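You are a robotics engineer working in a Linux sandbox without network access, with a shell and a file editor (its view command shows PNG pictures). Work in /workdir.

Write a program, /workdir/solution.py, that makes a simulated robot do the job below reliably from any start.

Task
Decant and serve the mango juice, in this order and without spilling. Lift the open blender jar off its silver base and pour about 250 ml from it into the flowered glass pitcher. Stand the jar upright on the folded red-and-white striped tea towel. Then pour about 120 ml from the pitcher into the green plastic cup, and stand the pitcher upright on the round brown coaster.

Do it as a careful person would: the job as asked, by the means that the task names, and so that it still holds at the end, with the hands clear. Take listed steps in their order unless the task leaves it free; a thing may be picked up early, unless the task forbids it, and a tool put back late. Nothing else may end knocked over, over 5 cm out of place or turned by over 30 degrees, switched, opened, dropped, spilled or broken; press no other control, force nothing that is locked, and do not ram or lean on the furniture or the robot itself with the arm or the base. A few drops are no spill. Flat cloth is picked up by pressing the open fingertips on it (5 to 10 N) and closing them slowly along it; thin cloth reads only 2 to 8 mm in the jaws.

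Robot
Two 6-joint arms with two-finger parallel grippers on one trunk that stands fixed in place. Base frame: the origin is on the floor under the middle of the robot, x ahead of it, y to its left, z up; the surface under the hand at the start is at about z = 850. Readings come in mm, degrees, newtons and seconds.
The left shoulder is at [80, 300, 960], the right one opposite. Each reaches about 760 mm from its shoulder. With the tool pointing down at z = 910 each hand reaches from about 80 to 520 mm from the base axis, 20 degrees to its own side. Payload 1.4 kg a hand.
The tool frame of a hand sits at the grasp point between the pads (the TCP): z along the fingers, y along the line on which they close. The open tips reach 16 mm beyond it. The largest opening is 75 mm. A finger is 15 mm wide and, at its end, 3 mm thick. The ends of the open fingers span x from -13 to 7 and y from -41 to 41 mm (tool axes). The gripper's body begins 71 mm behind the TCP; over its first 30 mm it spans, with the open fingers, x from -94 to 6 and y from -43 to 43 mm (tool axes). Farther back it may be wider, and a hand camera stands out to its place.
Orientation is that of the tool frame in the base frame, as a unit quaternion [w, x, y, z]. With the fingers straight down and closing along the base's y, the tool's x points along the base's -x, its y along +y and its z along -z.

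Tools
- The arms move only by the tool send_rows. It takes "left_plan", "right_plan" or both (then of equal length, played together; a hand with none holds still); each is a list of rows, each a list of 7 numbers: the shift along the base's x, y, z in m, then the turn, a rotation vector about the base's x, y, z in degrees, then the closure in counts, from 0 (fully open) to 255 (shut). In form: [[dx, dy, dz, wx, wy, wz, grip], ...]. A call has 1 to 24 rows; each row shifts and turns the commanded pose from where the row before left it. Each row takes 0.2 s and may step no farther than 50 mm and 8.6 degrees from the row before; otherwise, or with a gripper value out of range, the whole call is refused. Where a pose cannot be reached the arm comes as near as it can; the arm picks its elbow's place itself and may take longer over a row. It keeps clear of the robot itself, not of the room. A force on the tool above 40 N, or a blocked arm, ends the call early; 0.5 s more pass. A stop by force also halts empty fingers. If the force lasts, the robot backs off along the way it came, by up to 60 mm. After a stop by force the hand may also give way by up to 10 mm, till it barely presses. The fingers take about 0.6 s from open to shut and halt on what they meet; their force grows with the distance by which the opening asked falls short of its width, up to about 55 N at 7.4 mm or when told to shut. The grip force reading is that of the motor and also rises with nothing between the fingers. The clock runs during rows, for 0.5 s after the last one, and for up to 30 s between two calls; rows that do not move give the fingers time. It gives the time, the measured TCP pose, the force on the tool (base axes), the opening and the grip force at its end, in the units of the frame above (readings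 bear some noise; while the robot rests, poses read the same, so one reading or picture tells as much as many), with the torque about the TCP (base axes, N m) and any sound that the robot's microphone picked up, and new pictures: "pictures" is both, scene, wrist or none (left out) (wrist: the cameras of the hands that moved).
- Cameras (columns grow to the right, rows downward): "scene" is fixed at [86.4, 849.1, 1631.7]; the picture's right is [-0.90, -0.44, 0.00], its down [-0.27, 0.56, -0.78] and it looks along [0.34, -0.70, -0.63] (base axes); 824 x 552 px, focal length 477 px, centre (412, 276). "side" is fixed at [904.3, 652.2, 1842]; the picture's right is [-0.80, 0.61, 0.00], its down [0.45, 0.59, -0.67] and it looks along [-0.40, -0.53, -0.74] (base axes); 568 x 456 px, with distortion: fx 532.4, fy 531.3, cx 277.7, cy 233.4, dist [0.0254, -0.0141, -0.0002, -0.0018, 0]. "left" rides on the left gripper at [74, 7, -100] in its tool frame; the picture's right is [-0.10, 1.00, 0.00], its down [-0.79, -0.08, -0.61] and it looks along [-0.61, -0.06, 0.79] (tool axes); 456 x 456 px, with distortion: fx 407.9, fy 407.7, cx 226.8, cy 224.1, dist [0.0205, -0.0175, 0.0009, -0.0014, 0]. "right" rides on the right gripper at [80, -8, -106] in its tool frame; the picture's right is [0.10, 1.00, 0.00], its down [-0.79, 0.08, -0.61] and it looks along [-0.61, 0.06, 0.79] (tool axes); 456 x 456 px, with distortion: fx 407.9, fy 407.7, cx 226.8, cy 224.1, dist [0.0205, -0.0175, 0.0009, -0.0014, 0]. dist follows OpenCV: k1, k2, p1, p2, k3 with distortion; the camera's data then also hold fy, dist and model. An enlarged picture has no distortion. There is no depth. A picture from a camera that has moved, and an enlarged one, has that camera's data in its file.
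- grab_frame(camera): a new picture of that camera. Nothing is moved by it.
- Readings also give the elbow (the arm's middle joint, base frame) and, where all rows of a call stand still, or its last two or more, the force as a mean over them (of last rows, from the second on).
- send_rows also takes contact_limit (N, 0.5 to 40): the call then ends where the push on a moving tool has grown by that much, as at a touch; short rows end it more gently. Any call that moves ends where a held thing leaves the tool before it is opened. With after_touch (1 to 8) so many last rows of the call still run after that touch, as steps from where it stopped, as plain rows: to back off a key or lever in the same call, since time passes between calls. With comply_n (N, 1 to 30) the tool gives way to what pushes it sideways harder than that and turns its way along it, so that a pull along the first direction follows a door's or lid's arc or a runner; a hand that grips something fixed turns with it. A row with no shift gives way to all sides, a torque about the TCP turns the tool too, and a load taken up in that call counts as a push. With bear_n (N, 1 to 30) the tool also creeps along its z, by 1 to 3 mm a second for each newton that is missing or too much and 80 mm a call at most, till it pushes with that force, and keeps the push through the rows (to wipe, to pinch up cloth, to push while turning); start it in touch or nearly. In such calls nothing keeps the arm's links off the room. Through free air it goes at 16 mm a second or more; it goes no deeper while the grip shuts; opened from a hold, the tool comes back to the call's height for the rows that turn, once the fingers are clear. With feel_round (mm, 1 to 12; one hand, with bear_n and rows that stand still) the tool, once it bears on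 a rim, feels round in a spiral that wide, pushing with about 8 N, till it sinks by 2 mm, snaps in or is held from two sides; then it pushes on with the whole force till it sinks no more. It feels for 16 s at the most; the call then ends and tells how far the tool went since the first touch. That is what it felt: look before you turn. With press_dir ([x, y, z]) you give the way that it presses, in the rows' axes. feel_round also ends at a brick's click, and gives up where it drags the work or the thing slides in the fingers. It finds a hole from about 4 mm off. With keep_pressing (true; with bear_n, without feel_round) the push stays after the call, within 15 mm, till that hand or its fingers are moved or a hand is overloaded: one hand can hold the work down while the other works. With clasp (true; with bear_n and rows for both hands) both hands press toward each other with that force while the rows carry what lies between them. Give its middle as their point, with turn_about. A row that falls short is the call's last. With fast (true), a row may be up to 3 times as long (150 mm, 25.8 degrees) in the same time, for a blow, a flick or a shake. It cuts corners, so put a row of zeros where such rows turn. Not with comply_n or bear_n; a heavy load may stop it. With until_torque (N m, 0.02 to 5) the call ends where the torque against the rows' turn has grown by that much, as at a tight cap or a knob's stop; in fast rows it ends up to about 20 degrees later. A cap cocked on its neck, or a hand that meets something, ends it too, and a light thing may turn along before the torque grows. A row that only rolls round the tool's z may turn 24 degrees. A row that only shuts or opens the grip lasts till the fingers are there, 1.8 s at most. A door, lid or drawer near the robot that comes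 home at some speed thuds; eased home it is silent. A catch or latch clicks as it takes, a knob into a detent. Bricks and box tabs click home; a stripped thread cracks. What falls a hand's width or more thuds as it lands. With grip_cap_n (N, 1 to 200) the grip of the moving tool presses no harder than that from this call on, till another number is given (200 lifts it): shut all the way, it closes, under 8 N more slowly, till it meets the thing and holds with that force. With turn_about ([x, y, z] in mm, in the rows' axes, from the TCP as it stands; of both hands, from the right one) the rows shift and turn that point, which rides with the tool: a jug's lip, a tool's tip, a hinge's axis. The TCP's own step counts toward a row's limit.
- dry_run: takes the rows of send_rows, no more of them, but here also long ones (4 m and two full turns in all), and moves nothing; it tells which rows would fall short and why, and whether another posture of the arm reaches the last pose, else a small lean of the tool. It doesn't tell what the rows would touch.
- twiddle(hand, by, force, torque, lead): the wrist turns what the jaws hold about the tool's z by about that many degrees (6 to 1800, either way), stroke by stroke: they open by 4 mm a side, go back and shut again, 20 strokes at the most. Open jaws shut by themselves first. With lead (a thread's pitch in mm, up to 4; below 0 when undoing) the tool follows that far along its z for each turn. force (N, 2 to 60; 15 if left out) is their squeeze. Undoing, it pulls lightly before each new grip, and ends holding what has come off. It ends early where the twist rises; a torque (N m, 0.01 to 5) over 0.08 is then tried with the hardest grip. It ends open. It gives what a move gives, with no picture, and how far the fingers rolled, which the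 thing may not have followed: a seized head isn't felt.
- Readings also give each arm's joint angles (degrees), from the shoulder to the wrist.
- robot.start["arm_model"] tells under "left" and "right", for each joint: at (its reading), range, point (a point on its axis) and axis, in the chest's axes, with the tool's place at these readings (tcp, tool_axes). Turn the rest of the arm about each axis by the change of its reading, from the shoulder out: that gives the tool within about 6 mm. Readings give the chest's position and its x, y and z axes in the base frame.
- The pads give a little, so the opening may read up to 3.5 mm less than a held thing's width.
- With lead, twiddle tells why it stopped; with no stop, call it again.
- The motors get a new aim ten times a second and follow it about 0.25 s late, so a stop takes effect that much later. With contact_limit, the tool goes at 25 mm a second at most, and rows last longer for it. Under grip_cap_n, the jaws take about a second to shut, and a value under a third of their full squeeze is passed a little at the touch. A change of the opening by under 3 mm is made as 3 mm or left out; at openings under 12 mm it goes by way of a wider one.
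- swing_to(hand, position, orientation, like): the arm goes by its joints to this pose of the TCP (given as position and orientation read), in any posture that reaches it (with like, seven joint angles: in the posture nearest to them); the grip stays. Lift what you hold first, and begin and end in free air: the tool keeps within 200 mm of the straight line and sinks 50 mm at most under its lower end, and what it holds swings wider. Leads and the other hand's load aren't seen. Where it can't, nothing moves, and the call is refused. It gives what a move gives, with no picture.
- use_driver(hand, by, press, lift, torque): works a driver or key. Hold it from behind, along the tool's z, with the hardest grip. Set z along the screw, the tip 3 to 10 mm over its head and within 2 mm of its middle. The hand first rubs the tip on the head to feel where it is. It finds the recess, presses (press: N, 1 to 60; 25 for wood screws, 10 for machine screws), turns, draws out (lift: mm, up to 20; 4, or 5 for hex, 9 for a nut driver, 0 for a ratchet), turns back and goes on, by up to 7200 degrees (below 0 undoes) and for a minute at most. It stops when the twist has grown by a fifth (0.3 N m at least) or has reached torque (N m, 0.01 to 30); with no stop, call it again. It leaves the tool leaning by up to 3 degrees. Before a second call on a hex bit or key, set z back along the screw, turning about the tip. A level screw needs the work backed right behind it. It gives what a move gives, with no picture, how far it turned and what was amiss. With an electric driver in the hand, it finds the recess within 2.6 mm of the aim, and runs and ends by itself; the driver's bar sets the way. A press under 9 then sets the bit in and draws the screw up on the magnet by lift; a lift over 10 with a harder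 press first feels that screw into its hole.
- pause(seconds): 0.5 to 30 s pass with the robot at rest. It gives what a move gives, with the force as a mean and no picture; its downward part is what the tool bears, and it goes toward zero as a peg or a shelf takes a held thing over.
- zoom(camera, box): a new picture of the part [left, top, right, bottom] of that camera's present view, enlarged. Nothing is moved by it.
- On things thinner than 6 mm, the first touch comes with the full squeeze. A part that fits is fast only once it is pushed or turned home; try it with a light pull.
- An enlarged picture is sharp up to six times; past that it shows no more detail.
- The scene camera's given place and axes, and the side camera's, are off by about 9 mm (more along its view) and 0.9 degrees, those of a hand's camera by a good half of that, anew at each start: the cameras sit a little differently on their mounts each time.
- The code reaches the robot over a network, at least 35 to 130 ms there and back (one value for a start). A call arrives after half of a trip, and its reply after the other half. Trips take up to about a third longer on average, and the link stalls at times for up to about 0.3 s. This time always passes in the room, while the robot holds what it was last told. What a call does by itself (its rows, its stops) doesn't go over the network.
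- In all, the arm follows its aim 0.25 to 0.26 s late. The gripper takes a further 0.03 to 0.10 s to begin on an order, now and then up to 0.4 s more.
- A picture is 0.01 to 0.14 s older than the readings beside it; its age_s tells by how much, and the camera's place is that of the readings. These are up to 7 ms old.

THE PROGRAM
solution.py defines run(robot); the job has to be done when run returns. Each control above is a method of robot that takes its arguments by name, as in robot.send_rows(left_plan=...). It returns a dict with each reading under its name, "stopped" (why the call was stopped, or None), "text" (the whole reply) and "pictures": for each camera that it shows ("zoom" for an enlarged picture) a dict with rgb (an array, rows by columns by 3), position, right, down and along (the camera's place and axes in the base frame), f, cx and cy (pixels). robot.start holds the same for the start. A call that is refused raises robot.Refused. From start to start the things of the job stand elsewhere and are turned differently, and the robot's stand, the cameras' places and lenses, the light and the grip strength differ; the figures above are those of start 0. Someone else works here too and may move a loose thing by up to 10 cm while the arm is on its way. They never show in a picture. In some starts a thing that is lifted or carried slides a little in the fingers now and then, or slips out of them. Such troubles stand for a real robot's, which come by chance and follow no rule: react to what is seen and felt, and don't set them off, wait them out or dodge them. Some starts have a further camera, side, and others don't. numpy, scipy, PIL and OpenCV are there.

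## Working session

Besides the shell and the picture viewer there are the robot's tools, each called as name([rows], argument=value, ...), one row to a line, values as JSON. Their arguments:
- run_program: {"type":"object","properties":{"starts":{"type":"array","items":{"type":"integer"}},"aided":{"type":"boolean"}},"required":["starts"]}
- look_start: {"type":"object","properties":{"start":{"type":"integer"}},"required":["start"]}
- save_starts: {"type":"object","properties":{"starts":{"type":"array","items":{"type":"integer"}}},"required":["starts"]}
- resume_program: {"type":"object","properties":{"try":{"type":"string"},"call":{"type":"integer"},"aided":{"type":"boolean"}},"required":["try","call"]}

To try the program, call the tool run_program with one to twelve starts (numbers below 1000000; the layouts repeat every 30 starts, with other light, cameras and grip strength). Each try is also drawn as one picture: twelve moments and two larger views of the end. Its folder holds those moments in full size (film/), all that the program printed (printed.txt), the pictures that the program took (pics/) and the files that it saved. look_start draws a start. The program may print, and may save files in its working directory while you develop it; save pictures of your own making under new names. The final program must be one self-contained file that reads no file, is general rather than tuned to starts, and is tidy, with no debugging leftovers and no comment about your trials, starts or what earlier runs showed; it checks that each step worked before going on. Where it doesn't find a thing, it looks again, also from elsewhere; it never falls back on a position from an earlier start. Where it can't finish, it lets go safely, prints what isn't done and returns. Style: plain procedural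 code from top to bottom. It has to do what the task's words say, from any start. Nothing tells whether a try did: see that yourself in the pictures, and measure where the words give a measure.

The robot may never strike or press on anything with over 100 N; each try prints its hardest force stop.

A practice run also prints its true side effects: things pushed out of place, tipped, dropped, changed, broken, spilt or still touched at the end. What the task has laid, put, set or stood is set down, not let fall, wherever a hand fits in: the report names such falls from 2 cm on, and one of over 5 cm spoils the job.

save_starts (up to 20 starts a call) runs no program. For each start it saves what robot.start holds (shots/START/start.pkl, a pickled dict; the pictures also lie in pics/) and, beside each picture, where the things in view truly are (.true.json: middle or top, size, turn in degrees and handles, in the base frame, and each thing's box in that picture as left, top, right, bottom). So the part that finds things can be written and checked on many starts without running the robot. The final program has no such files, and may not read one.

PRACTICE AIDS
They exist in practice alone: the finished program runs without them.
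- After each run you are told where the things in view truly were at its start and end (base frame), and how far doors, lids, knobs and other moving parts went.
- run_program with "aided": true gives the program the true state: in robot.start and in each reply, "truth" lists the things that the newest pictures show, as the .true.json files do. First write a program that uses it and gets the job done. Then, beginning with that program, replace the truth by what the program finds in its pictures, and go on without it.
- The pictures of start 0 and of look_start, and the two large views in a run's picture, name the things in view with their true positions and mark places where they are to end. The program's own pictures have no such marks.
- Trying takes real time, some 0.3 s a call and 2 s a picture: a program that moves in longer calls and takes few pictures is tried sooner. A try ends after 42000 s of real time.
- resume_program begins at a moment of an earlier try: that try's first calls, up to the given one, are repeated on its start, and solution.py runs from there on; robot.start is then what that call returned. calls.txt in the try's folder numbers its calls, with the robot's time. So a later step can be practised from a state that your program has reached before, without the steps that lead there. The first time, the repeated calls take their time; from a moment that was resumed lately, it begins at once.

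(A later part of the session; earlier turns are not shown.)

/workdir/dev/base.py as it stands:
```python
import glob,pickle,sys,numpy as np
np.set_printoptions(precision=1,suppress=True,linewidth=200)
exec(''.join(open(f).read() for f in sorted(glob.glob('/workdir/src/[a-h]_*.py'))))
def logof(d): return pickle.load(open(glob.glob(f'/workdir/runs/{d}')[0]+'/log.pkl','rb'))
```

run_program(starts=[32,33,34,35,36,37,39,40,41,42,44,45], aided=true)

```text
start 32: the program ran to its end; ended at 416 s after 304 calls; force stops 0; side effects: none; picture: runs/028_start32/film.png
truly, at the start (base frame, mm): blender jar middle [777.0, 170.0, 1116.0], turned 123.0 degrees; flowered glass pitcher middle [624.0, -30.0, 958.0], turned 171.0 degrees; folded tea towel middle [476.0, 364.0, 858.0], turned 11.0 degrees; plastic cup middle [432.0, -190.0, 900.0], turned 91.0 degrees; coaster middle [502.0, 160.0, 853.0], turned -6.0 degrees; drinking glass middle [625.0, -300.0, 912.0], turned -70.0 degrees; drinking glass middle [635.0, -180.0, 912.0], turned -90.0 degrees; drinking glass middle [640.0, -420.0, 912.0], turned -50.0 degrees; blender speed dial middle [695.0, 150.0, 936.0], turned to 0.0 degrees (shut 0.0, open 120.0); mango middle [718.0, 398.0, 883.0], turned -28.0 degrees; drinking glass middle [650.0, -550.0, 912.0], turned -30.0 degrees; mango middle [750.0, 477.0, 884.0], turned -20.0 degrees; green tray middle [781.0, 464.0, 864.0], turned -115.0 degrees; blender base middle [790.0, 150.0, 931.0], turned -90.0 degrees; spoon middle [390.0, 750.0, 859.0], turned -90.0 degrees
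truly, at the end (base frame, mm): blender jar middle [480.0, 388.0, 983.0], turned 91.0 degrees; flowered glass pitcher middle [493.0, 174.0, 964.0], turned 138.0 degrees; folded tea towel middle [476.0, 364.0, 858.0], turned 11.0 degrees; plastic cup middle [432.0, -190.0, 900.0], turned 91.0 degrees; coaster middle [501.0, 161.0, 853.0], turned -5.0 degrees; blender rotor middle [480.0, 364.0, 907.0], turned to -1.3 degrees (shut 0.0, open 360.0)
truly, parts that move: blender speed dial turns from 0 (shut) to 120 (open) degrees: 0 at the start, 0 to 0 on the way, 0 at the end; pulse button slides from 0 (shut) to 3 (open) mm: -0 at the start, -0 to -0 on the way, -0 at the end; blender rotor turns from 0 (shut) to 360 (open) degrees: -1.3 at the start, -1.3 to -1.3 on the way, -1.3 at the end; drive coupling turns from 0 (shut) to 360 (open) degrees: -0 at the start, -0 to -0 on the way, -0 at the end; safety pin slides from 0 (shut) to 5 (open) mm: -0 at the start, -0 to -0 on the way, -0 at the end; top counter drawer slides from 0 (shut) to 475 (open) mm: 0 at the start, 0 to 0 on the way, 0 at the end

start 33: the program ran to its end; ended at 445 s after 311 calls; force stops 0; side effects: none; picture: runs/028_start33/film.png
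truly, at the start (base frame, mm): blender jar middle [777.0, 220.0, 1116.0], turned 123.0 degrees; flowered glass pitcher middle [539.0, 72.0, 958.0], turned 101.0 degrees; folded tea towel middle [469.0, 348.0, 858.0], turned 93.0 degrees; plastic cup middle [535.0, -108.0, 900.0], turned -18.0 degrees; coaster middle [378.0, 166.0, 853.0], turned -175.0 degrees; drinking glass middle [625.0, -250.0, 912.0], turned -70.0 degrees; drinking glass middle [640.0, -370.0, 912.0], turned -50.0 degrees; drinking glass middle [635.0, -130.0, 912.0], turned -90.0 degrees; blender speed dial middle [695.0, 200.0, 936.0], turned to 0.0 degrees (shut 0.0, open 120.0); drinking glass middle [650.0, -500.0, 912.0], turned -30.0 degrees; mango middle [718.0, 448.0, 883.0], turned -28.0 degrees; right counter cupboard door middle [364.0, -343.0, 485.0], turned to 0.0 degrees (shut 0.0, open 108.0); blender base middle [790.0, 200.0, 931.0], turned -90.0 degrees; mango middle [750.0, 527.0, 884.0], turned -20.0 degrees; left counter cupboard door middle [364.0, 143.0, 485.0], turned to 0.0 degrees (shut 0.0, open 108.0); green tray middle [781.0, 514.0, 864.0], turned -115.0 degrees
truly, at the end (base frame, mm): blender jar middle [475.0, 371.0, 983.0], turned 82.0 degrees; flowered glass pitcher middle [364.0, 169.0, 964.0], turned -171.0 degrees; folded tea towel middle [471.0, 348.0, 858.0], turned 93.0 degrees; plastic cup middle [535.0, -108.0, 900.0], turned -18.0 degrees; coaster middle [378.0, 166.0, 853.0], turned -175.0 degrees; blender rotor middle [472.0, 347.0, 907.0], turned to -1.3 degrees (shut 0.0, open 360.0)
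truly, parts that move: blender speed dial turns from 0 (shut) to 120 (open) degrees: 0 at the start, 0 to 0 on the way, 0 at the end; right counter cupboard door turns from 0 (shut) to 108 (open) degrees: 0 at the start, 0 to 0 on the way, 0 at the end; left counter cupboard door turns from 0 (shut) to 108 (open) degrees: 0 at the start, 0 to 0 on the way, 0 at the end; pulse button slides from 0 (shut) to 3 (open) mm: -0 at the start, -0 to -0 on the way, -0 at the end; blender rotor turns from 0 (shut) to 360 (open) degrees: -1.3 at the start, -1.3 to -1.3 on the way, -1.3 at the end; safety pin slides from 0 (shut) to 5 (open) mm: -0 at the start, -0 to -0 on the way, -0 at the end; drive coupling turns from 0 (shut) to 360 (open) degrees: -0 at the start, -0 to -0 on the way, -0 at the end

start 34: the program ran to its end; ended at 427 s after 311 calls; force stops 0; side effects: none; picture: runs/028_start34/film.png
truly, at the start (base frame, mm): blender jar middle [777.0, 270.0, 1116.0], turned 123.0 degrees; flowered glass pitcher middle [557.0, 112.0, 958.0], turned -81.0 degrees; folded tea towel middle [428.0, 494.0, 858.0], turned 174.0 degrees; plastic cup middle [467.0, -57.0, 900.0], turned -27.0 degrees; coaster middle [391.0, 176.0, 853.0], turned 126.0 degrees; drinking glass middle [640.0, -320.0, 912.0], turned -50.0 degrees; drinking glass middle [625.0, -200.0, 912.0], turned -70.0 degrees; drinking glass middle [650.0, -450.0, 912.0], turned -30.0 degrees; blender speed dial middle [695.0, 250.0, 936.0], turned to 0.0 degrees (shut 0.0, open 120.0); drinking glass middle [635.0, -80.0, 912.0], turned -90.0 degrees; mango middle [718.0, 498.0, 883.0], turned -28.0 degrees; blender base middle [790.0, 250.0, 931.0], turned -90.0 degrees
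truly, at the end (base frame, mm): blender jar middle [420.0, 517.0, 983.0], turned 118.0 degrees; flowered glass pitcher middle [401.0, 163.0, 964.0], turned -72.0 degrees; folded tea towel middle [430.0, 494.0, 858.0], turned 173.0 degrees; plastic cup middle [467.0, -57.0, 900.0], turned -27.0 degrees; coaster middle [391.0, 176.0, 853.0], turned 126.0 degrees; blender rotor middle [432.0, 496.0, 907.0], turned to -1.3 degrees (shut 0.0, open 360.0)
truly, parts that move: blender speed dial turns from 0 (shut) to 120 (open) degrees: 0 at the start, 0 to 0 on the way, 0 at the end; pulse button slides from 0 (shut) to 3 (open) mm: -0 at the start, -0 to -0 on the way, -0 at the end; blender rotor turns from 0 (shut) to 360 (open) degrees: -1.3 at the start, -1.3 to -1.3 on the way, -1.3 at the end; safety pin slides from 0 (shut) to 5 (open) mm: -0 at the start, -0 to -0 on the way, -0 at the end; drive coupling turns from 0 (shut) to 360 (open) degrees: -0 at the start, -0 to -0 on the way, -0 at the end

start 35: the program ran to its end; ended at 487 s after 365 calls; force stops 0; side effects: none; picture: runs/028_start35/film.png
truly, at the start (base frame, mm): blender jar middle [777.0, 170.0, 1116.0], turned 123.0 degrees; flowered glass pitcher middle [498.0, -63.0, 958.0], turned 3.0 degrees; folded tea towel middle [456.0, 451.0, 858.0], turned 132.0 degrees; plastic cup middle [441.0, -214.0, 900.0], turned -169.0 degrees; coaster middle [512.0, 163.0, 853.0], turned -77.0 degrees; drinking glass middle [625.0, -300.0, 912.0], turned -70.0 degrees; blender speed dial middle [695.0, 150.0, 936.0], turned to 0.0 degrees (shut 0.0, open 120.0); mango middle [718.0, 398.0, 883.0], turned -28.0 degrees; drinking glass middle [635.0, -180.0, 912.0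], turned -90.0 degrees; drinking glass middle [640.0, -420.0, 912.0], turned -50.0 degrees; mango middle [750.0, 477.0, 884.0], turned -20.0 degrees; right counter cupboard door middle [364.0, -393.0, 485.0], turned to 0.0 degrees (shut 0.0, open 108.0); green tray middle [781.0, 464.0, 864.0], turned -115.0 degrees; blender base middle [790.0, 150.0, 931.0], turned -90.0 degrees; spoon middle [390.0, 750.0, 859.0], turned -90.0 degrees; drinking glass middle [650.0, -550.0, 912.0], turned -30.0 degrees
truly, at the end (base frame, mm): blender jar middle [457.0, 473.0, 983.0], turned 89.0 degrees; flowered glass pitcher middle [519.0, 178.0, 964.0], turned 68.0 degrees; folded tea towel middle [458.0, 451.0, 858.0], turned 131.0 degrees; plastic cup middle [441.0, -214.0, 900.0], turned -169.0 degrees; coaster middle [512.0, 163.0, 853.0], turned -76.0 degrees; blender rotor middle [456.0, 449.0, 907.0], turned to -1.3 degrees (shut 0.0, open 360.0)
truly, parts that move: blender speed dial turns from 0 (shut) to 120 (open) degrees: 0 at the start, 0 to 0 on the way, 0 at the end; right counter cupboard door turns from 0 (shut) to 108 (open) degrees: 0 at the start, 0 to 0 on the way, 0 at the end; pulse button slides from 0 (shut) to 3 (open) mm: -0 at the start, -0 to -0 on the way, -0 at the end; blender rotor turns from 0 (shut) to 360 (open) degrees: -1.3 at the start, -1.3 to -1.3 on the way, -1.3 at the end; safety pin slides from 0 (shut) to 5 (open) mm: -0 at the start, -0 to -0 on the way, -0 at the end; drive coupling turns from 0 (shut) to 360 (open) degrees: -0 at the start, -0 to -0 on the way, -0 at the end; top counter drawer slides from 0 (shut) to 475 (open) mm: 0 at the start, 0 to 0 on the way, 0 at the end

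start 36: the program ran to its end; ended at 495 s after 370 calls; force stops 0; side effects: none; picture: runs/028_start36/film.png
truly, at the start (base frame, mm): blender jar middle [777.0, 270.0, 1116.0], turned 123.0 degrees; flowered glass pitcher middle [575.0, 52.0, 958.0], turned -12.0 degrees; folded tea towel middle [418.0, 511.0, 858.0], turned -108.0 degrees; plastic cup middle [458.0, -98.0, 900.0], turned -90.0 degrees; coaster middle [401.0, 167.0, 853.0], turned 108.0 degrees; drinking glass middle [640.0, -320.0, 912.0], turned -50.0 degrees; drinking glass middle [625.0, -200.0, 912.0], turned -70.0 degrees; drinking glass middle [650.0, -450.0, 912.0], turned -30.0 degrees; blender speed dial middle [695.0, 250.0, 936.0], turned to 0.0 degrees (shut 0.0, open 120.0); drinking glass middle [635.0, -80.0, 912.0], turned -90.0 degrees; mango middle [718.0, 498.0, 883.0], turned -28.0 degrees; blender base middle [790.0, 250.0, 931.0], turned -90.0 degrees
truly, at the end (base frame, mm): blender jar middle [413.0, 533.0, 983.0], turned 118.0 degrees; flowered glass pitcher middle [402.0, 179.0, 964.0], turned 52.0 degrees; folded tea towel middle [421.0, 512.0, 858.0], turned -109.0 degrees; plastic cup middle [458.0, -98.0, 900.0], turned -90.0 degrees; coaster middle [401.0, 167.0, 853.0], turned 108.0 degrees; blender rotor middle [424.0, 511.0, 907.0], turned to -1.3 degrees (shut 0.0, open 360.0)
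truly, parts that move: blender speed dial turns from 0 (shut) to 120 (open) degrees: 0 at the start, 0 to 0 on the way, 0 at the end; pulse button slides from 0 (shut) to 3 (open) mm: -0 at the start, -0 to -0 on the way, -0 at the end; blender rotor turns from 0 (shut) to 360 (open) degrees: -1.3 at the start, -1.3 to -1.3 on the way, -1.3 at the end; safety pin slides from 0 (shut) to 5 (open) mm: -0 at the start, -0 to -0 on the way, -0 at the end; drive coupling turns from 0 (shut) to 360 (open) degrees: -0 at the start, -0 to -0 on the way, -0 at the end

start 37: the program ran to its end; ended at 556 s after 429 calls; force stops 0; side effects: none; picture: runs/028_start37/film.png
truly, at the start (base frame, mm): blender jar middle [777.0, 170.0, 1116.0], turned 123.0 degrees; flowered glass pitcher middle [552.0, -10.0, 958.0], turned -6.0 degrees; folded tea towel middle [470.0, 437.0, 858.0], turned 91.0 degrees; plastic cup middle [424.0, -163.0, 900.0], turned 26.0 degrees; coaster middle [376.0, 127.0, 853.0], turned 108.0 degrees; drinking glass middle [625.0, -300.0, 912.0], turned -70.0 degrees; drinking glass middle [635.0, -180.0, 912.0], turned -90.0 degrees; drinking glass middle [640.0, -420.0, 912.0], turned -50.0 degrees; blender speed dial middle [695.0, 150.0, 936.0], turned to 0.0 degrees (shut 0.0, open 120.0); mango middle [718.0, 398.0, 883.0], turned -28.0 degrees; drinking glass middle [650.0, -550.0, 912.0], turned -30.0 degrees; mango middle [750.0, 477.0, 884.0], turned -20.0 degrees; right counter cupboard door middle [364.0, -393.0, 485.0], turned to 0.0 degrees (shut 0.0, open 108.0); green tray middle [781.0, 464.0, 864.0], turned -115.0 degrees; blender base middle [790.0, 150.0, 931.0], turned -90.0 degrees; spoon middle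 [390.0, 750.0, 859.0], turned -90.0 degrees
truly, at the end (base frame, mm): blender jar middle [464.0, 458.0, 983.0], turned 119.0 degrees; flowered glass pitcher middle [393.0, 136.0, 964.0], turned 38.0 degrees; folded tea towel middle [471.0, 437.0, 858.0], turned 91.0 degrees; plastic cup middle [424.0, -163.0, 900.0], turned 26.0 degrees; coaster middle [376.0, 127.0, 853.0], turned 108.0 degrees; blender rotor middle [476.0, 437.0, 907.0], turned to -1.3 degrees (shut 0.0, open 360.0)
truly, parts that move: blender speed dial turns from 0 (shut) to 120 (open) degrees: 0 at the start, 0 to 0 on the way, 0 at the end; right counter cupboard door turns from 0 (shut) to 108 (open) degrees: 0 at the start, 0 to 0 on the way, 0 at the end; pulse button slides from 0 (shut) to 3 (open) mm: -0 at the start, -0 to -0 on the way, -0 at the end; blender rotor turns from 0 (shut) to 360 (open) degrees: -1.3 at the start, -1.3 to -1.3 on the way, -1.3 at the end; drive coupling turns from 0 (shut) to 360 (open) degrees: 0 at the start, 0 to 0 on the way, 0 at the end; safety pin slides from 0 (shut) to 5 (open) mm: -0 at the start, -0 to -0 on the way, -0 at the end

start 39: the program ran to its end; ended at 585 s after 397 calls; force stops 0; side effects: none; picture: runs/028_start39/film.png
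truly, at the start (base frame, mm): blender jar middle [777.0, 270.0, 1116.0], turned 123.0 degrees; flowered glass pitcher middle [638.0, 69.0, 958.0], turned 7.0 degrees; folded tea towel middle [403.0, 491.0, 858.0], turned 177.0 degrees; plastic cup middle [426.0, -68.0, 900.0], turned 142.0 degrees; coaster middle [399.0, 247.0, 853.0], turned 22.0 degrees; drinking glass middle [640.0, -320.0, 912.0], turned -50.0 degrees; drinking glass middle [625.0, -200.0, 912.0], turned -70.0 degrees; drinking glass middle [650.0, -450.0, 912.0], turned -30.0 degrees; blender speed dial middle [695.0, 250.0, 936.0], turned to 0.0 degrees (shut 0.0, open 120.0); pulse button middle [703.0, 270.0, 902.0], slid to -0.0 (shut 0.0, open 3.0); drinking glass middle [635.0, -80.0, 912.0], turned -90.0 degrees; mango middle [718.0, 498.0, 883.0], turned -28.0 degrees; blender base middle [790.0, 250.0, 931.0], turned -90.0 degrees; right counter cupboard door middle [364.0, -293.0, 485.0], turned to 0.0 degrees (shut 0.0, open 108.0); left counter cupboard door middle [364.0, 193.0, 485.0], turned to 0.0 degrees (shut 0.0, open 108.0)
truly, at the end (base frame, mm): blender jar middle [389.0, 513.0, 983.0], turned 119.0 degrees; flowered glass pitcher middle [405.0, 261.0, 964.0], turned 75.0 degrees; folded tea towel middle [404.0, 491.0, 858.0], turned 176.0 degrees; plastic cup middle [426.0, -68.0, 900.0], turned 142.0 degrees; coaster middle [399.0, 248.0, 853.0], turned 23.0 degrees; blender rotor middle [400.0, 492.0, 907.0], turned to -1.3 degrees (shut 0.0, open 360.0)
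truly, parts that move: blender speed dial turns from 0 (shut) to 120 (open) degrees: 0 at the start, 0 to 0 on the way, 0 at the end; pulse button slides from 0 (shut) to 3 (open) mm: -0 at the start, -0 to -0 on the way, -0 at the end; right counter cupboard door turns from 0 (shut) to 108 (open) degrees: 0 at the start, 0 to 0 on the way, 0 at the end; left counter cupboard door turns from 0 (shut) to 108 (open) degrees: 0 at the start, 0 to 0 on the way, 0 at the end; blender rotor turns from 0 (shut) to 360 (open) degrees: -1.3 at the start, -1.3 to -1.3 on the way, -1.3 at the end; drive coupling turns from 0 (shut) to 360 (open) degrees: -0 at the start, -0 to -0 on the way, -0 at the end; safety pin slides from 0 (shut) to 5 (open) mm: -0 at the start, -0 to -0 on the way, -0 at the end; top counter drawer slides from 0 (shut) to 475 (open) mm: 0 at the start, 0 to 0 on the way, 0 at the end

start 40: the program ran to its end; ended at 458 s after 316 calls; force stops 0; side effects: none; picture: runs/028_start40/film.png
truly, at the start (base frame, mm): blender jar middle [777.0, 170.0, 1116.0], turned 123.0 degrees; flowered glass pitcher middle [454.0, 23.0, 958.0], turned 14.0 degrees; folded tea towel middle [439.0, 430.0, 858.0], turned 69.0 degrees; plastic cup middle [416.0, -183.0, 900.0], turned -129.0 degrees; coaster middle [470.0, 181.0, 853.0], turned -103.0 degrees; drinking glass middle [625.0, -300.0, 912.0], turned -70.0 degrees; drinking glass middle [635.0, -180.0, 912.0], turned -90.0 degrees; drinking glass middle [640.0, -420.0, 912.0], turned -50.0 degrees; blender speed dial middle [695.0, 150.0, 936.0], turned to 0.0 degrees (shut 0.0, open 120.0); mango middle [718.0, 398.0, 883.0], turned -28.0 degrees; drinking glass middle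 [650.0, -550.0, 912.0], turned -30.0 degrees; mango middle [750.0, 477.0, 884.0], turned -20.0 degrees; green tray middle [781.0, 464.0, 864.0], turned -115.0 degrees; blender base middle [790.0, 150.0, 931.0], turned -90.0 degrees; spoon middle [390.0, 750.0, 859.0], turned -90.0 degrees
truly, at the end (base frame, mm): blender jar middle [434.0, 451.0, 983.0], turned 113.0 degrees; flowered glass pitcher middle [471.0, 197.0, 964.0], turned 81.0 degrees; folded tea towel middle [439.0, 430.0, 858.0], turned 69.0 degrees; plastic cup middle [416.0, -183.0, 900.0], turned -129.0 degrees; coaster middle [470.0, 181.0, 853.0], turned -104.0 degrees; blender rotor middle [444.0, 428.0, 907.0], turned to -1.3 degrees (shut 0.0, open 360.0)
truly, parts that move: blender speed dial turns from 0 (shut) to 120 (open) degrees: 0 at the start, 0 to 0 on the way, 0 at the end; pulse button slides from 0 (shut) to 3 (open) mm: -0 at the start, -0 to -0 on the way, -0 at the end; blender rotor turns from 0 (shut) to 360 (open) degrees: -1.3 at the start, -1.3 to -1.3 on the way, -1.3 at the end; safety pin slides from 0 (shut) to 5 (open) mm: -0 at the start, -0 to -0 on the way, -0 at the end; drive coupling turns from 0 (shut) to 360 (open) degrees: -0 at the start, -0 to -0 on the way, -0 at the end

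start 41: the program ran to its end; ended at 508 s after 376 calls; force stops 0; side effects: none; picture: runs/028_start41/film.png
truly, at the start (base frame, mm): blender jar middle [777.0, 170.0, 1116.0], turned 123.0 degrees; flowered glass pitcher middle [632.0, -28.0, 958.0], turned 178.0 degrees; folded tea towel middle [412.0, 244.0, 858.0], turned -10.0 degrees; plastic cup middle [495.0, -172.0, 900.0], turned 148.0 degrees; coaster middle [422.0, 57.0, 853.0], turned 2.0 degrees; drinking glass middle [625.0, -300.0, 912.0], turned -70.0 degrees; drinking glass middle [635.0, -180.0, 912.0], turned -90.0 degrees; drinking glass middle [640.0, -420.0, 912.0], turned -50.0 degrees; blender speed dial middle [695.0, 150.0, 936.0], turned to 0.0 degrees (shut 0.0, open 120.0); mango middle [718.0, 398.0, 883.0], turned -28.0 degrees; drinking glass middle [650.0, -550.0, 912.0], turned -30.0 degrees; mango middle [750.0, 477.0, 884.0], turned -20.0 degrees; green tray middle [781.0, 464.0, 864.0], turned -115.0 degrees; blender base middle [790.0, 150.0, 931.0], turned -90.0 degrees; spoon middle [390.0, 750.0, 859.0], turned -90.0 degrees
truly, at the end (base frame, mm): blender jar middle [415.0, 268.0, 983.0], turned 90.0 degrees; flowered glass pitcher middle [413.0, 65.0, 964.0], turned 143.0 degrees; folded tea towel middle [414.0, 243.0, 858.0], turned -11.0 degrees; plastic cup middle [495.0, -172.0, 900.0], turned 148.0 degrees; coaster middle [422.0, 58.0, 853.0], turned 1.0 degrees; blender rotor middle [415.0, 243.0, 907.0], turned to -1.3 degrees (shut 0.0, open 360.0)
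truly, parts that move: blender speed dial turns from 0 (shut) to 120 (open) degrees: 0 at the start, 0 to 0 on the way, 0 at the end; pulse button slides from 0 (shut) to 3 (open) mm: -0 at the start, -0 to -0 on the way, -0 at the end; blender rotor turns from 0 (shut) to 360 (open) degrees: -1.3 at the start, -1.3 to -1.3 on the way, -1.3 at the end; safety pin slides from 0 (shut) to 5 (open) mm: -0 at the start, -0 to -0 on the way, -0 at the end; drive coupling turns from 0 (shut) to 360 (open) degrees: 0 at the start, 0 to 0 on the way, 0 at the end; top counter drawer slides from 0 (shut) to 475 (open) mm: 0 at the start, 0 to 0 on the way, 0 at the end

start 42: the program ran to its end; ended at 622 s after 459 calls; force stops 0; side effects: none; picture: runs/028_start42/film.png
truly, at the start (base frame, mm): blender jar middle [777.0, 170.0, 1116.0], turned 123.0 degrees; flowered glass pitcher middle [571.0, 43.0, 958.0], turned 100.0 degrees; folded tea towel middle [428.0, 464.0, 858.0], turned -29.0 degrees; plastic cup middle [428.0, -70.0, 900.0], turned -2.0 degrees; coaster middle [389.0, 168.0, 853.0], turned 19.0 degrees; drinking glass middle [625.0, -300.0, 912.0], turned -70.0 degrees; drinking glass middle [635.0, -180.0, 912.0], turned -90.0 degrees; drinking glass middle [640.0, -420.0, 912.0], turned -50.0 degrees; blender speed dial middle [695.0, 150.0, 936.0], turned to 0.0 degrees (shut 0.0, open 120.0); mango middle [718.0, 398.0, 883.0], turned -28.0 degrees; mango middle [750.0, 477.0, 884.0], turned -20.0 degrees; green tray middle [781.0, 464.0, 864.0], turned -115.0 degrees; spoon middle [390.0, 750.0, 859.0], turned -90.0 degrees; blender base middle [790.0, 150.0, 931.0], turned -90.0 degrees
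truly, at the end (base frame, mm): blender jar middle [422.0, 486.0, 983.0], turned 119.0 degrees; flowered glass pitcher middle [395.0, 180.0, 964.0], turned 54.0 degrees; folded tea towel middle [431.0, 464.0, 858.0], turned -30.0 degrees; plastic cup middle [428.0, -70.0, 900.0], turned -3.0 degrees; coaster middle [390.0, 168.0, 853.0], turned 16.0 degrees; blender rotor middle [434.0, 465.0, 907.0], turned to -1.3 degrees (shut 0.0, open 360.0)
truly, parts that move: blender speed dial turns from 0 (shut) to 120 (open) degrees: 0 at the start, 0 to 0 on the way, 0 at the end; pulse button slides from 0 (shut) to 3 (open) mm: -0 at the start, -0 to -0 on the way, -0 at the end; blender rotor turns from 0 (shut) to 360 (open) degrees: -1.3 at the start, -1.3 to -1.3 on the way, -1.3 at the end; drive coupling turns from 0 (shut) to 360 (open) degrees: -0 at the start, -0 to -0 on the way, -0 at the end; safety pin slides from 0 (shut) to 5 (open) mm: -0 at the start, -0 to -0 on the way, -0 at the end

start 44: the program ran to its end; ended at 488 s after 364 calls; force stops 0; side effects: none; picture: runs/028_start44/film.png
truly, at the start (base frame, mm): blender jar middle [727.0, 120.0, 1116.0], turned 123.0 degrees; flowered glass pitcher middle [590.0, -96.0, 958.0], turned -7.0 degrees; folded tea towel middle [398.0, 307.0, 858.0], turned -10.0 degrees; plastic cup middle [332.0, -94.0, 900.0], turned -138.0 degrees; coaster middle [332.0, 98.0, 853.0], turned -133.0 degrees; drinking glass middle [575.0, -350.0, 912.0], turned -70.0 degrees; drinking glass middle [585.0, -230.0, 912.0], turned -90.0 degrees; drinking glass middle [590.0, -470.0, 912.0], turned -50.0 degrees; mango middle [668.0, 348.0, 883.0], turned -28.0 degrees; blender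 speed dial middle [645.0, 100.0, 936.0], turned to 0.0 degrees (shut 0.0, open 120.0); mango middle [700.0, 427.0, 884.0], turned -20.0 degrees; green tray middle [731.0, 414.0, 864.0], turned -115.0 degrees; drinking glass middle [600.0, -600.0, 912.0], turned -30.0 degrees; spoon middle [340.0, 700.0, 859.0], turned -90.0 degrees; blender base middle [740.0, 100.0, 931.0], turned -90.0 degrees; mango middle [740.0, 501.0, 884.0], turned -32.0 degrees
truly, at the end (base frame, mm): blender jar middle [406.0, 330.0, 983.0], turned 81.0 degrees; flowered glass pitcher middle [335.0, 106.0, 964.0], turned 95.0 degrees; folded tea towel middle [401.0, 306.0, 858.0], turned -11.0 degrees; plastic cup middle [332.0, -94.0, 900.0], turned -138.0 degrees; coaster middle [332.0, 98.0, 853.0], turned -133.0 degrees; blender rotor middle [402.0, 306.0, 907.0], turned to -1.3 degrees (shut 0.0, open 360.0)
truly, parts that move: blender speed dial turns from 0 (shut) to 120 (open) degrees: 0 at the start, 0 to 0 on the way, 0 at the end; pulse button slides from 0 (shut) to 3 (open) mm: -0 at the start, -0 to -0 on the way, -0 at the end; safety pin slides from 0 (shut) to 5 (open) mm: -0 at the start, -0 to -0 on the way, -0 at the end; drive coupling turns from 0 (shut) to 360 (open) degrees: -0 at the start, -0 to -0 on the way, -0 at the end; blender rotor turns from 0 (shut) to 360 (open) degrees: -1.3 at the start, -1.3 to -1.3 on the way, -1.3 at the end; top counter drawer slides from 0 (shut) to 475 (open) mm: 0 at the start, 0 to 0 on the way, 0 at the end

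start 45: the program ran to its end; ended at 486 s after 340 calls; force stops 0; side effects: none; picture: runs/028_start45/film.png
truly, at the start (base frame, mm): blender jar middle [777.0, 170.0, 1116.0], turned 123.0 degrees; flowered glass pitcher middle [557.0, 67.0, 958.0], turned 94.0 degrees; folded tea towel middle [437.0, 422.0, 858.0], turned 130.0 degrees; plastic cup middle [455.0, -190.0, 900.0], turned -48.0 degrees; coaster middle [397.0, 88.0, 853.0], turned -90.0 degrees; drinking glass middle [625.0, -300.0, 912.0], turned -70.0 degrees; drinking glass middle [635.0, -180.0, 912.0], turned -90.0 degrees; drinking glass middle [640.0, -420.0, 912.0], turned -50.0 degrees; blender speed dial middle [695.0, 150.0, 936.0], turned to 0.0 degrees (shut 0.0, open 120.0); mango middle [718.0, 398.0, 883.0], turned -28.0 degrees; mango middle [750.0, 477.0, 884.0], turned -20.0 degrees; green tray middle [781.0, 464.0, 864.0], turned -115.0 degrees; blender base middle [790.0, 150.0, 931.0], turned -90.0 degrees; spoon middle [390.0, 750.0, 859.0], turned -90.0 degrees
truly, at the end (base frame, mm): blender jar middle [444.0, 446.0, 983.0], turned 82.0 degrees; flowered glass pitcher middle [404.0, 99.0, 964.0], turned 51.0 degrees; folded tea towel middle [438.0, 422.0, 858.0], turned 130.0 degrees; plastic cup middle [455.0, -190.0, 900.0], turned -48.0 degrees; coaster middle [397.0, 88.0, 853.0], turned -90.0 degrees; blender rotor middle [440.0, 422.0, 907.0], turned to -1.3 degrees (shut 0.0, open 360.0)
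truly, parts that move: blender speed dial turns from 0 (shut) to 120 (open) degrees: 0 at the start, 0 to 0 on the way, 0 at the end; pulse button slides from 0 (shut) to 3 (open) mm: -0 at the start, -0 to -0 on the way, -0 at the end; blender rotor turns from 0 (shut) to 360 (open) degrees: -1.3 at the start, -1.3 to -1.3 on the way, -1.3 at the end; drive coupling turns from 0 (shut) to 360 (open) degrees: -0 at the start, -0 to -0 on the way, -0 at the end; safety pin slides from 0 (shut) to 5 (open) mm: -0 at the start, -0 to -0 on the way, -0 at the end
```

```bash
cd /workdir; for d in runs/028_*; do echo "== $d $(cat $d/printed.txt)"; grep -E "POURED|<|STOP|SOUND|unsettle|NO VIEW|cpu|put_aside|regain|shift_pitcher|seek" $d/out.txt | grep -v -E "find_again False|find_in_jaws False" | cut -c1-150; done
```

```text
== runs/028_start32 
[120 t185]    POURED pitcher model 171 -> 178 late 0.9 sd 11 left 137
[132 t200]    POURED pitcher model 252 -> 250 late 0.9 sd 10 left 65
[251 t341]    POURED cup model 78 -> 76 late 3.5 sd 4 left 174
[263 t356]    POURED cup model 124 -> 127 late 3.4 sd 4 left 123
[304 t416] cpu 100 real 6211 pics 171 {'jar': 65, 'pitcher': 123, 'cup': 127}
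== runs/028_start33 
[124 t196]    POURED pitcher model 165 -> 166 late 1.1 sd 10 left 125
[136 t212]    POURED pitcher model 251 -> 258 late 0.7 sd 10 left 33
[255 t358]    POURED cup model 94 -> 107 late 2.8 sd 6 left 151
[267 t374]    POURED cup model 115 -> 123 late 2.4 sd 4 left 135
[311 t445] cpu 98 real 6530 pics 173 {'jar': 33, 'pitcher': 135, 'cup': 123}
== runs/028_start34 
[124 t184]    POURED pitcher model 191 -> 194 late 1.0 sd 8 left 150
[136 t200]    POURED pitcher model 257 -> 273 late 0.3 sd 7 left 71
[257 t345]    POURED cup model 86 -> 79 late 3.7 sd 8 left 194
[269 t360]    POURED cup model 115 -> 124 late 3.3 sd 3 left 150
[311 t427] cpu 98 real 6233 pics 180 {'jar': 71, 'pitcher': 150, 'cup': 124}
== runs/028_start35 
[54 t89]  > shift_pitcher
[178 t249]    POURED pitcher model 173 -> 159 late 1.6 sd 8 left 174
[190 t264]    POURED pitcher model 246 -> 243 late 1.7 sd 8 left 91
[311 t410]    POURED cup model 89 -> 77 late 3.9 sd 5 left 166
[323 t425]    POURED cup model 117 -> 117 late 3.9 sd 5 left 126
[365 t488] cpu 113 real 6479 pics 201 {'jar': 91, 'pitcher': 126, 'cup': 117}
== runs/028_start36 
[53 t85]  > shift_pitcher
[181 t249]    POURED pitcher model 171 -> 200 late -0.1 sd 8 left 88
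[193 t264]    POURED pitcher model 261 -> 261 late -0.1 sd 7 left 27
[317 t413]    POURED cup model 87 -> 81 late 3.7 sd 5 left 180
[328 t428]    POURED cup model 117 -> 121 late 3.4 sd 4 left 140
[370 t495] cpu 111 real 6630 pics 199 {'jar': 27, 'pitcher': 140, 'cup': 121}
== runs/028_start37 
[54 t90]  > shift_pitcher
[92 t146]    STOP time_s: 145.9
[92 t146]    <! grip_and_lift Slipped('the pitcher slipped out of the right hand')
[92 t146]   <! shift_pitcher Slipped('the pitcher slipped out of the right hand')
[92 t146]  <! pick_up Slipped('the pitcher slipped out of the right hand')
[92 t146] > regain pitcher
[106 t153]  > shift_pitcher
[238 t305]    POURED pitcher model 179 -> 149 late 2.2 sd 8 left 151
[250 t320]    POURED pitcher model 239 -> 247 late 1.8 sd 8 left 53
[374 t475]    POURED cup model 90 -> 90 late 3.4 sd 7 left 157
[386 t490]    POURED cup model 121 -> 140 late 2.4 sd 4 left 107
[429 t556] cpu 118 real 6837 pics 228 {'jar': 53, 'pitcher': 107, 'cup': 140}
== runs/028_start39 
[57 t89]  > shift_pitcher
[185 t255]    POURED pitcher model 170 -> 173 late 1.0 sd 8 left 152
[197 t270]    POURED pitcher model 259 -> 255 late 1.2 sd 8 left 70
[314 t433]    POURED cup model 97 -> 85 late 3.9 sd 9 left 170
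[320 t453] < pour False
[350 t496]    POURED cup model 109 -> 140 late 2.4 sd 4 left 115
[367 t530] < stand False
[397 t585] cpu 175 real 6804 pics 223 {'jar': 70, 'pitcher': 115, 'cup': 140}
== runs/028_start40 
[126 t203]    POURED pitcher model 157 -> 157 late 1.1 sd 8 left 190
[138 t219]    POURED pitcher model 252 -> 244 late 1.4 sd 8 left 103
[260 t371]    POURED cup model 89 -> 90 late 3.4 sd 7 left 154
[272 t387]    POURED cup model 118 -> 118 late 3.4 sd 5 left 126
[316 t458] cpu 99 real 6491 pics 177 {'jar': 103, 'pitcher': 126, 'cup': 118}
== runs/028_start41 
[54 t95]  > shift_pitcher
[171 t247]    POURED pitcher model 178 -> 158 late 1.7 sd 11 left 197
[183 t262]    POURED pitcher model 252 -> 248 late 1.9 sd 10 left 107
[313 t416]    POURED cup model 84 -> 70 late 4.0 sd 5 left 178
[325 t431]    POURED cup model 106 -> 112 late 3.8 sd 3 left 136
[337 t446]    POURED cup model 122 -> 126 late 3.6 sd 3 left 122
[376 t508] cpu 111 real 6969 pics 204 {'jar': 107, 'pitcher': 122, 'cup': 126}
== runs/028_start42 
[120 t185]    POURED pitcher model 174 -> 168 late 1.3 sd 10 left 144
[132 t200]    POURED pitcher model 258 -> 258 late 1.3 sd 9 left 54
[249 t342] < pour False
[268 t369] < pour False
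[270 t377] > put_aside left
[346 t464] < pour False
[370 t496] < pour False
[401 t535]    POURED cup model 91 -> 85 late 3.7 sd 7 left 173
[413 t550]    POURED cup model 129 -> 129 late 3.7 sd 4 left 129
[459 t622] cpu 125 real 6840 pics 261 {'jar': 54, 'pitcher': 129, 'cup': 129}
== runs/028_start44 
[53 t84]  > shift_pitcher
[179 t253]    POURED pitcher model 177 -> 186 late 0.8 sd 7 left 123
[191 t268]    POURED pitcher model 255 -> 257 late 0.7 sd 7 left 53
[311 t407]    POURED cup model 99 -> 92 late 3.7 sd 11 left 165
[323 t422]    POURED cup model 112 -> 133 late 2.7 sd 4 left 124
[364 t488] cpu 112 real 6569 pics 201 {'jar': 53, 'pitcher': 124, 'cup': 133}
== runs/028_start45 
[96 t164]   STOP time_s: 164.2
[99 t168]   STOP time_s: 168.3
[103 t174]   STOP time_s: 173.6
[107 t178]   <! approach Stopped('the left arm was stopped in row 16 (left hand): the arm was blocked; the commanded pose is now the measured one')
[107 t178]  <! pour Stopped('the left arm was stopped in row 16 (left hand): the arm was blocked; the commanded pose is now the measured one')
[140 t216]    POURED pitcher model 167 -> 156 late 1.5 sd 10 left 169
[152 t232]    POURED pitcher model 260 -> 206 late 3.7 sd 10 left 118
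[164 t248]    POURED pitcher model 251 -> 271 late 2.8 sd 10 left 54
[245 t360]   STOP time_s: 360.1
[249 t365]   <! grip_and_lift Stopped('the left arm was stopped in row 4 (left hand): the arm was blocked; the commanded pose is now the measured one'
[249 t365]  <! pick_up Stopped('the left arm was stopped in row 4 (left hand): the arm was blocked; the commanded pose is now the measured one')
[287 t409]    POURED cup model 93 -> 96 late 3.3 sd 6 left 175
[299 t424]    POURED cup model 120 -> 135 late 2.6 sd 4 left 136
[340 t486] cpu 117 real 7319 pics 183 {'jar': 54, 'pitcher': 136, 'cup': 135}
```

```bash
cd /workdir && export OMP_NUM_THREADS=1; sed -n '/^\[8[0-9] /,/^\[17[0-9] /p' runs/028_start45/out.txt | cut -c1-150 | grep -v "^left_\|^right_" | head -75; sed -n '/^\[24[0-9] /,/^\[26[0-9] /p' runs/028_start45/out.txt | cut -c1-190 | head -30
```

```text
[81 t143]     see jar  le12  d0/0.0  
[85 t147]  > grip_and_lift left jar 22.0
[87 t149]   > find_in_jaws jar 17.6
[87 t149]   < find_in_jaws False
[87 t149]     see jar held le8  d6/2.0  tilt 0.5 w13.3 slid [1, 2, 1]
[88 t152]   GRIP left 12.5 56.0
[92 t158]   > check_hold left
[95 t158]      see jar held le6 sc17 si20  d18/4.9 BIG tilt 3.6 w12.9 slid [1, 7, 1]
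[95 t158] > pour jar pitcher 250.0
[95 t158]  > approach left pitcher
[96 t164]   STOP time_s: 164.2
[99 t168]   STOP time_s: 168.3
[103 t174]   STOP time_s: 173.6
[107 t178]   <! approach Stopped('the left arm was stopped in row 16 (left hand): the arm was blocked; the commanded pose is now the measured one')
[107 t178]  <! pour Stopped('the left arm was stopped in row 16 (left hand): the arm was blocked; the commanded pose is now the measured one')
[107 t178] > pour jar pitcher 250.0
[107 t178]  > approach left pitcher
[111 t180]     see pitcher  sc19 si38 le0  d0/0.0  
[111 t180]     see jar held sc26 si36 le2  d4/0.6  tilt 8.5 w12.5 slid [1, 7, 1]
[112 t185]  > watch_pour left pitcher 120.0
[117 t189]    see pitcher  le0 ri20 sc10 si32  d1/0.0  
[117 t189]    see jar held le5 ri35 sc29 si31  d4/1.0  tilt 7.1 w12.5 slid [1, 7, 0]
[123 t196]    see pitcher  le0 ri19 sc9 si30  d0/0.0  
[123 t196]    see jar held le6 ri30 sc10 si32  d4/0.6  tilt 42.5 w12.5 slid [0, 7, 1]
[128 t201]    see pitcher  le0 ri23 sc11 si32  d0/0.0  
[128 t201]    see jar held le4 ri28 sc20 si29  d1/0.2  tilt 55.5 w12.5 slid [1, 7, 1]
[128 t201]  > pour_once left pitcher 120.0 180.0
[137 t216]    see pitcher  le0 ri17 sc12 si26  d0/0.0  
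[137 t216]    see jar held le8 ri26 sc17 si35  d3/0.5  tilt 57.0 w12.5 slid [0, 6, 1]
[140 t216]    level pitcher right L18.0 c0.81 lo5 el34 V154
[140 t216]    level pitcher scene L16.6 c0.32 lo5 el61 V136
[140 t216]    level pitcher side L16.2 c0.25 lo151 el62 V132
[140 t216]    POURED pitcher model 167 -> 156 late 1.5 sd 10 left 169
[140 t216]  > pour_once left pitcher 120.0 94.4
[142 t225]   GRIP left 11.4 56.2
[149 t232]    see pitcher  le0 ri18 sc10 si27  d0/0.0  
[149 t232]    see jar held le8 ri26 sc21 si32  d9/4.1  tilt 57.0 w11.4 slid [1, 3, -1]
[152 t232]    level pitcher right L19.8 c0.77 lo5 el34 V177
[152 t232]    level pitcher scene L16.2 c0.27 lo5 el61 V131
[152 t232]    level pitcher side L17.1 c0.23 lo151 el62 V142
[152 t232]    POURED pitcher model 260 -> 206 late 3.7 sd 10 left 118
[152 t232]  > pour_once left pitcher 120.0 43.6
[161 t248]    see pitcher  le0 ri16 sc13 si24  d0/0.0  
[161 t248]    see jar held le8 ri26 sc19 si32  d1/0.3  tilt 59.9 w11.4 slid [1, 3, -1]
[164 t248]    level pitcher right L27.9 c0.77 lo5 el34 V283
[164 t248]    level pitcher scene L26.5 c0.19 lo5 el61 V265
[164 t248]    level pitcher side L21.2 c0.13 lo151 el62 V195
[164 t248]    POURED pitcher model 251 -> 271 late 2.8 sd 10 left 54
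[165 t257]  > check_hold left
[169 t257]     see jar held le10 sc29 si32 ri30  d3/0.5  tilt 2.2 w11.4 slid [1, 3, -1]
[169 t257] > stand jar towel
[170 t263]  > approach left towel
[241 t352]   > find_in_jaws pitcher 16.5
[241 t352]   < find_in_jaws False
[241 t352]     see pitcher held le7  d4/1.6  tilt 1.4 w16.3 slid [-2, -2, 0]
[245 t360]   STOP time_s: 360.1
left_position: [559.6, 145.6, 995.1]
left_orientation: [0.692, -0.016, 0.722, 0.002]
left_force: [-0.5, -0.5, -2.2]
left_moment: [0.28, -0.27, 0.02]
left_gripper_width: 16.0
left_grip_force: 56.6
left_joint angles: [25.2, 18.2, 0.0, 125.1, -50.6, 116.7, 2.4]
left_elbow: [152.9, 256.0, 
[249 t365]   <! grip_and_lift Stopped('the left arm was stopped in row 4 (left hand): the arm was blocked; the commanded pose is now the measured one')
[249 t365]  <! pick_up Stopped('the left arm was stopped in row 4 (left hand): the arm was blocked; the commanded pose is now the measured one')
[249 t365] > raise_clear left
[250 t368]  > check_hold left
[253 t368]     see pitcher held le7 sc26 si28  d18/6.7 BIG tilt 4.0 w16.0 slid [5, -3, 2]
[253 t368] > pour pitcher cup 120.0
[253 t368]  > approach left cup
[257 t371]     see cup  sc27 si30 le0  d0/0.0  
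[257 t371]     see pitcher held sc21 si23 le6  d2/0.6  tilt 4.7 w16.0 slid [4, -4, 2]
[258 t375]  > watch_pour left cup 52.5
[263 t381]    see cup  le0 ri18 sc28 si11  d0/0.0  
```

```bash
cd /workdir && export OMP_NUM_THREADS=1; python3 dev/pulses.py 028_start{32,33,34,35,36,37,39,40,41,42,44,45} | sed -E 's/ t [0-9.]+ real \[[^]]*\]//'
```

```text
028_start32 [('scene', '72.0', '0.77'), ('side', '71.3', '0.55'), ('left', '75.6', '0.56')]
  111 jar pre 72.1->72.2 [72] top 81.6->80.7 [81] after 80.7 [81] [('ri', 20.0)]
  123 jar pre 74.7->74.8 [75] top 84.2->83.7 [84] after 83.7 [84] [('ri', 25.3)]
  242 pitcher pre 83.0->83.0 [82] top 92.0->91.5 [91] after 91.6 [91] [('sc', 34.5), ('si', 34.9)]
  254 pitcher pre 84.7->84.1 [84] top 94.4->93.9 [94] after 93.9 [94] [('sc', 53.4), ('si', 53.8)]
028_start33 [('scene', '71.1', '0.78'), ('side', '70.5', '0.55'), ('left', '67.7', '0.58')]
  115 jar pre 73.0->73.1 [73] top 82.4->81.4 [81] after 81.4 [81] [('ri', 18.9), ('sc', 18.6)]
  127 jar pre 76.1->75.9 [76] top 86.0->85.2 [85] after 85.1 [85] [('ri', 26.5), ('sc', 24.3)]
  246 pitcher pre 82.7->81.8 [82] top 92.5->91.9 [92] after 91.9 [92] [('sc', 47.0)]
  258 pitcher pre 83.6->82.7 [83] top 93.6->92.6 [93] after 92.6 [93] [('sc', 52.3), ('si', 52.6)]
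028_start34 [('scene', '76.3', '0.35'), ('side', '74.1', '0.58'), ('left', '75.2', '0.64')]
  115 jar pre 71.0->71.2 [71] top 80.4->80.5 [80] after 80.4 [80] [('ri', 20.8), ('sc', 21.7), ('si', 21.0)]
  127 jar pre 73.5->74.2 [75] top 82.5->82.8 [84] after 82.8 [84] [('ri', 27.7), ('sc', 28.0), ('si', 27.0)]
  248 pitcher pre 82.0->81.7 [82] top 91.3->90.9 [91] after 90.9 [91] [('le', 35.5)]
  260 pitcher pre 83.7->83.7 [84] top 92.8->92.5 [93] after 92.5 [93] [('le', 52.1), ('sc', 52.6), ('si', 52.5)]
028_start35 [('scene', '74.0', '0.61'), ('side', '73.3', '0.39'), ('left', '67.5', '0.59')]
  169 jar pre 71.4->71.6 [71] top 80.8->80.1 [79] after 80.1 [79] [('ri', 18.7), ('sc', 18.1), ('si', 15.9)]
  181 jar pre 74.6->75.2 [75] top 83.6->83.4 [83] after 83.4 [83] [('ri', 24.7), ('sc', 24.8)]
  302 pitcher pre 83.3->83.2 [83] top 92.4->92.1 [92] after 92.4 [92] [('ri', 35.3), ('si', 34.6)]
  314 pitcher pre 85.4->85.4 [85] top 94.5->94.4 [94] after 94.4 [94] [('ri', 49.9), ('sc', 75.8), ('si', 49.5)]
028_start36 [('scene', '72.5', '0.68'), ('side', '74.4', '0.29'), ('left', '65.6', '0.46')]
  172 jar pre 73.1->73.1 [73] top 82.7->81.9 [81] after 81.7 [81] [('ri', 21.8), ('sc', 21.5), ('si', 22.7)]
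  184 jar pre 75.1->75.7 [75] top 84.2->84.6 [84] after 84.6 [84] [('ri', 26.3), ('sc', 26.0), ('si', 26.5)]
  309 pitcher pre 82.5->82.2 [82] top 91.8->91.4 [91] after 91.4 [91] [('si', 36.7)]
  320 pitcher pre 84.3->83.7 [84] top 93.9->93.3 [93] after 93.3 [93] [('ri', 51.4), ('si', 52.0)]
028_start37 [('scene', '70.2', '0.56'), ('side', '69.5', '0.52'), ('left', '77.1', '0.43')]
  229 jar pre 72.6->71.3 [69] top 83.6->81.7 [80] after 81.6 [80] [('ri', 17.5), ('sc', 16.2), ('si', 16.8)]
  241 jar pre 76.8->76.5 [76] top 86.6->85.2 [85] after 85.2 [85] [('ri', 27.1), ('sc', 16.7), ('si', 24.8)]
  365 pitcher pre 83.1->82.4 [82] top 92.9->92.3 [92] after 92.3 [92] [('ri', 38.2), ('sc', 42.5)]
  377 pitcher pre 84.7->83.6 [85] top 94.8->93.7 [95] after 93.6 [95] [('ri', 58.0), ('sc', 59.1), ('si', 58.8)]
028_start39 [('scene', '72.7', '0.48'), ('side', '72.3', '0.57'), ('left', '73.7', '0.59')]
  176 jar pre 71.7->72.5 [73] top 80.5->80.4 [80] after 80.3 [80] [('ri', 19.2), ('si', 19.7)]
  188 jar pre 74.3->75.2 [75] top 83.1->83.8 [84] after 83.7 [84] [('ri', 25.4), ('si', 25.9)]
  305 pitcher pre 82.8->82.9 [83] top 91.7->92.2 [92] after 92.2 [92] [('ri', 36.0)]
  341 pitcher pre 84.9->84.8 [87] top 94.0->93.5 [95] after 93.5 [95] [('ri', 59.0), ('sc', 59.2)]
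028_start40 [('scene', '73.5', '0.63'), ('side', '74.7', '0.49'), ('left', '76.7', '0.53')]
  117 jar pre 70.9->71.7 [71] top 79.8->79.2 [79] after 79.1 [79] [('ri', 19.1), ('sc', 17.5), ('si', 17.1)]
  129 jar pre 73.5->74.1 [74] top 82.6->82.7 [82] after 82.6 [82] [('ri', 26.1), ('sc', 24.3), ('si', 22.4)]
  251 pitcher pre 83.3->82.9 [83] top 92.6->92.3 [92] after 92.3 [92] [('si', 40.2)]
  263 pitcher pre 84.8->84.7 [85] top 94.0->93.6 [94] after 93.6 [94] [('ri', 49.7), ('si', 50.5)]
028_start41 [('scene', '74.8', '0.64'), ('side', '75.6', '0.41'), ('left', '77.1', '0.52')]
  162 jar pre 70.6->70.6 [70] top 80.2->79.8 [79] after 79.5 [79] [('ri', 17.8), ('sc', 15.9)]
  174 jar pre 73.8->73.9 [74] top 83.3->82.9 [83] after 82.9 [83] [('ri', 25.0)]
  304 pitcher pre 83.1->83.1 [83] top 92.1->91.9 [91] after 91.9 [91] [('sc', 32.0)]
  316 pitcher pre 85.3->85.3 [85] top 94.4->93.8 [94] after 93.8 [94] [('le', 48.5), ('sc', 48.2), ('si', 48.6)]
  328 pitcher pre 85.1->84.9 [85] top 94.2->93.9 [94] after 93.9 [94] [('le', 52.8), ('sc', 53.2), ('si', 53.5)]
028_start42 [('scene', '70.9', '0.53'), ('side', '70.2', '0.64'), ('left', '71.8', '0.60')]
  111 jar pre 72.2->72.6 [72] top 81.3->80.9 [81] after 80.9 [80] [('ri', 19.4), ('si', 17.6)]
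  123 jar pre 75.2->75.7 [76] top 84.4->84.6 [85] after 84.6 [85] [('ri', 26.2), ('si', 24.8)]
  392 pitcher pre 82.6->82.4 [82] top 91.8->91.7 [92] after 91.7 [92] [('sc', 38.0)]
  404 pitcher pre 84.4->84.0 [84] top 93.8->93.5 [94] after 93.5 [94] [('ri', 53.1), ('sc', 54.0), ('si', 54.0)]
028_start44 [('scene', '71.2', '0.40'), ('side', '71.4', '0.46'), ('left', '70.4', '0.54')]
  170 jar pre 72.3->72.6 [73] top 81.5->81.2 [81] after 81.1 [81] [('ri', 20.0), ('sc', 21.9), ('si', 20.3)]
  182 jar pre 74.8->75.0 [75] top 84.2->84.0 [84] after 84.0 [84] [('ri', 25.8), ('sc', 26.4), ('si', 25.8)]
  302 pitcher pre 82.7->82.1 [82] top 92.3->92.2 [92] after 92.2 [92] [('ri', 38.7)]
  314 pitcher pre 84.6->84.1 [86] top 94.0->93.3 [95] after 93.4 [95] [('ri', 56.8), ('sc', 55.6)]
028_start45 [('scene', '71.7', '0.45'), ('side', '72.8', '0.45'), ('left', '73.2', '0.47')]
  131 jar pre 71.7->71.7 [71] top 81.3->80.2 [79] after 80.2 [79] [('ri', 18.0), ('sc', 16.6)]
  143 jar pre 74.9->75.0 [73] top 84.3->84.2 [80] after 84.2 [80] [('ri', 19.8)]
  155 jar pre 77.1->77.1 [77] top 86.6->86.0 [86] after 86.1 [86] [('ri', 27.9)]
  278 pitcher pre 82.1->81.8 [82] top 91.4->91.2 [91] after 91.2 [91] [('ri', 42.1), ('sc', 42.6)]
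  290 pitcher pre 83.4->83.3 [84] top 92.6->92.4 [93] after 92.4 [93] [('ri', 56.9), ('sc', 57.0), ('si', 57.1)]
```

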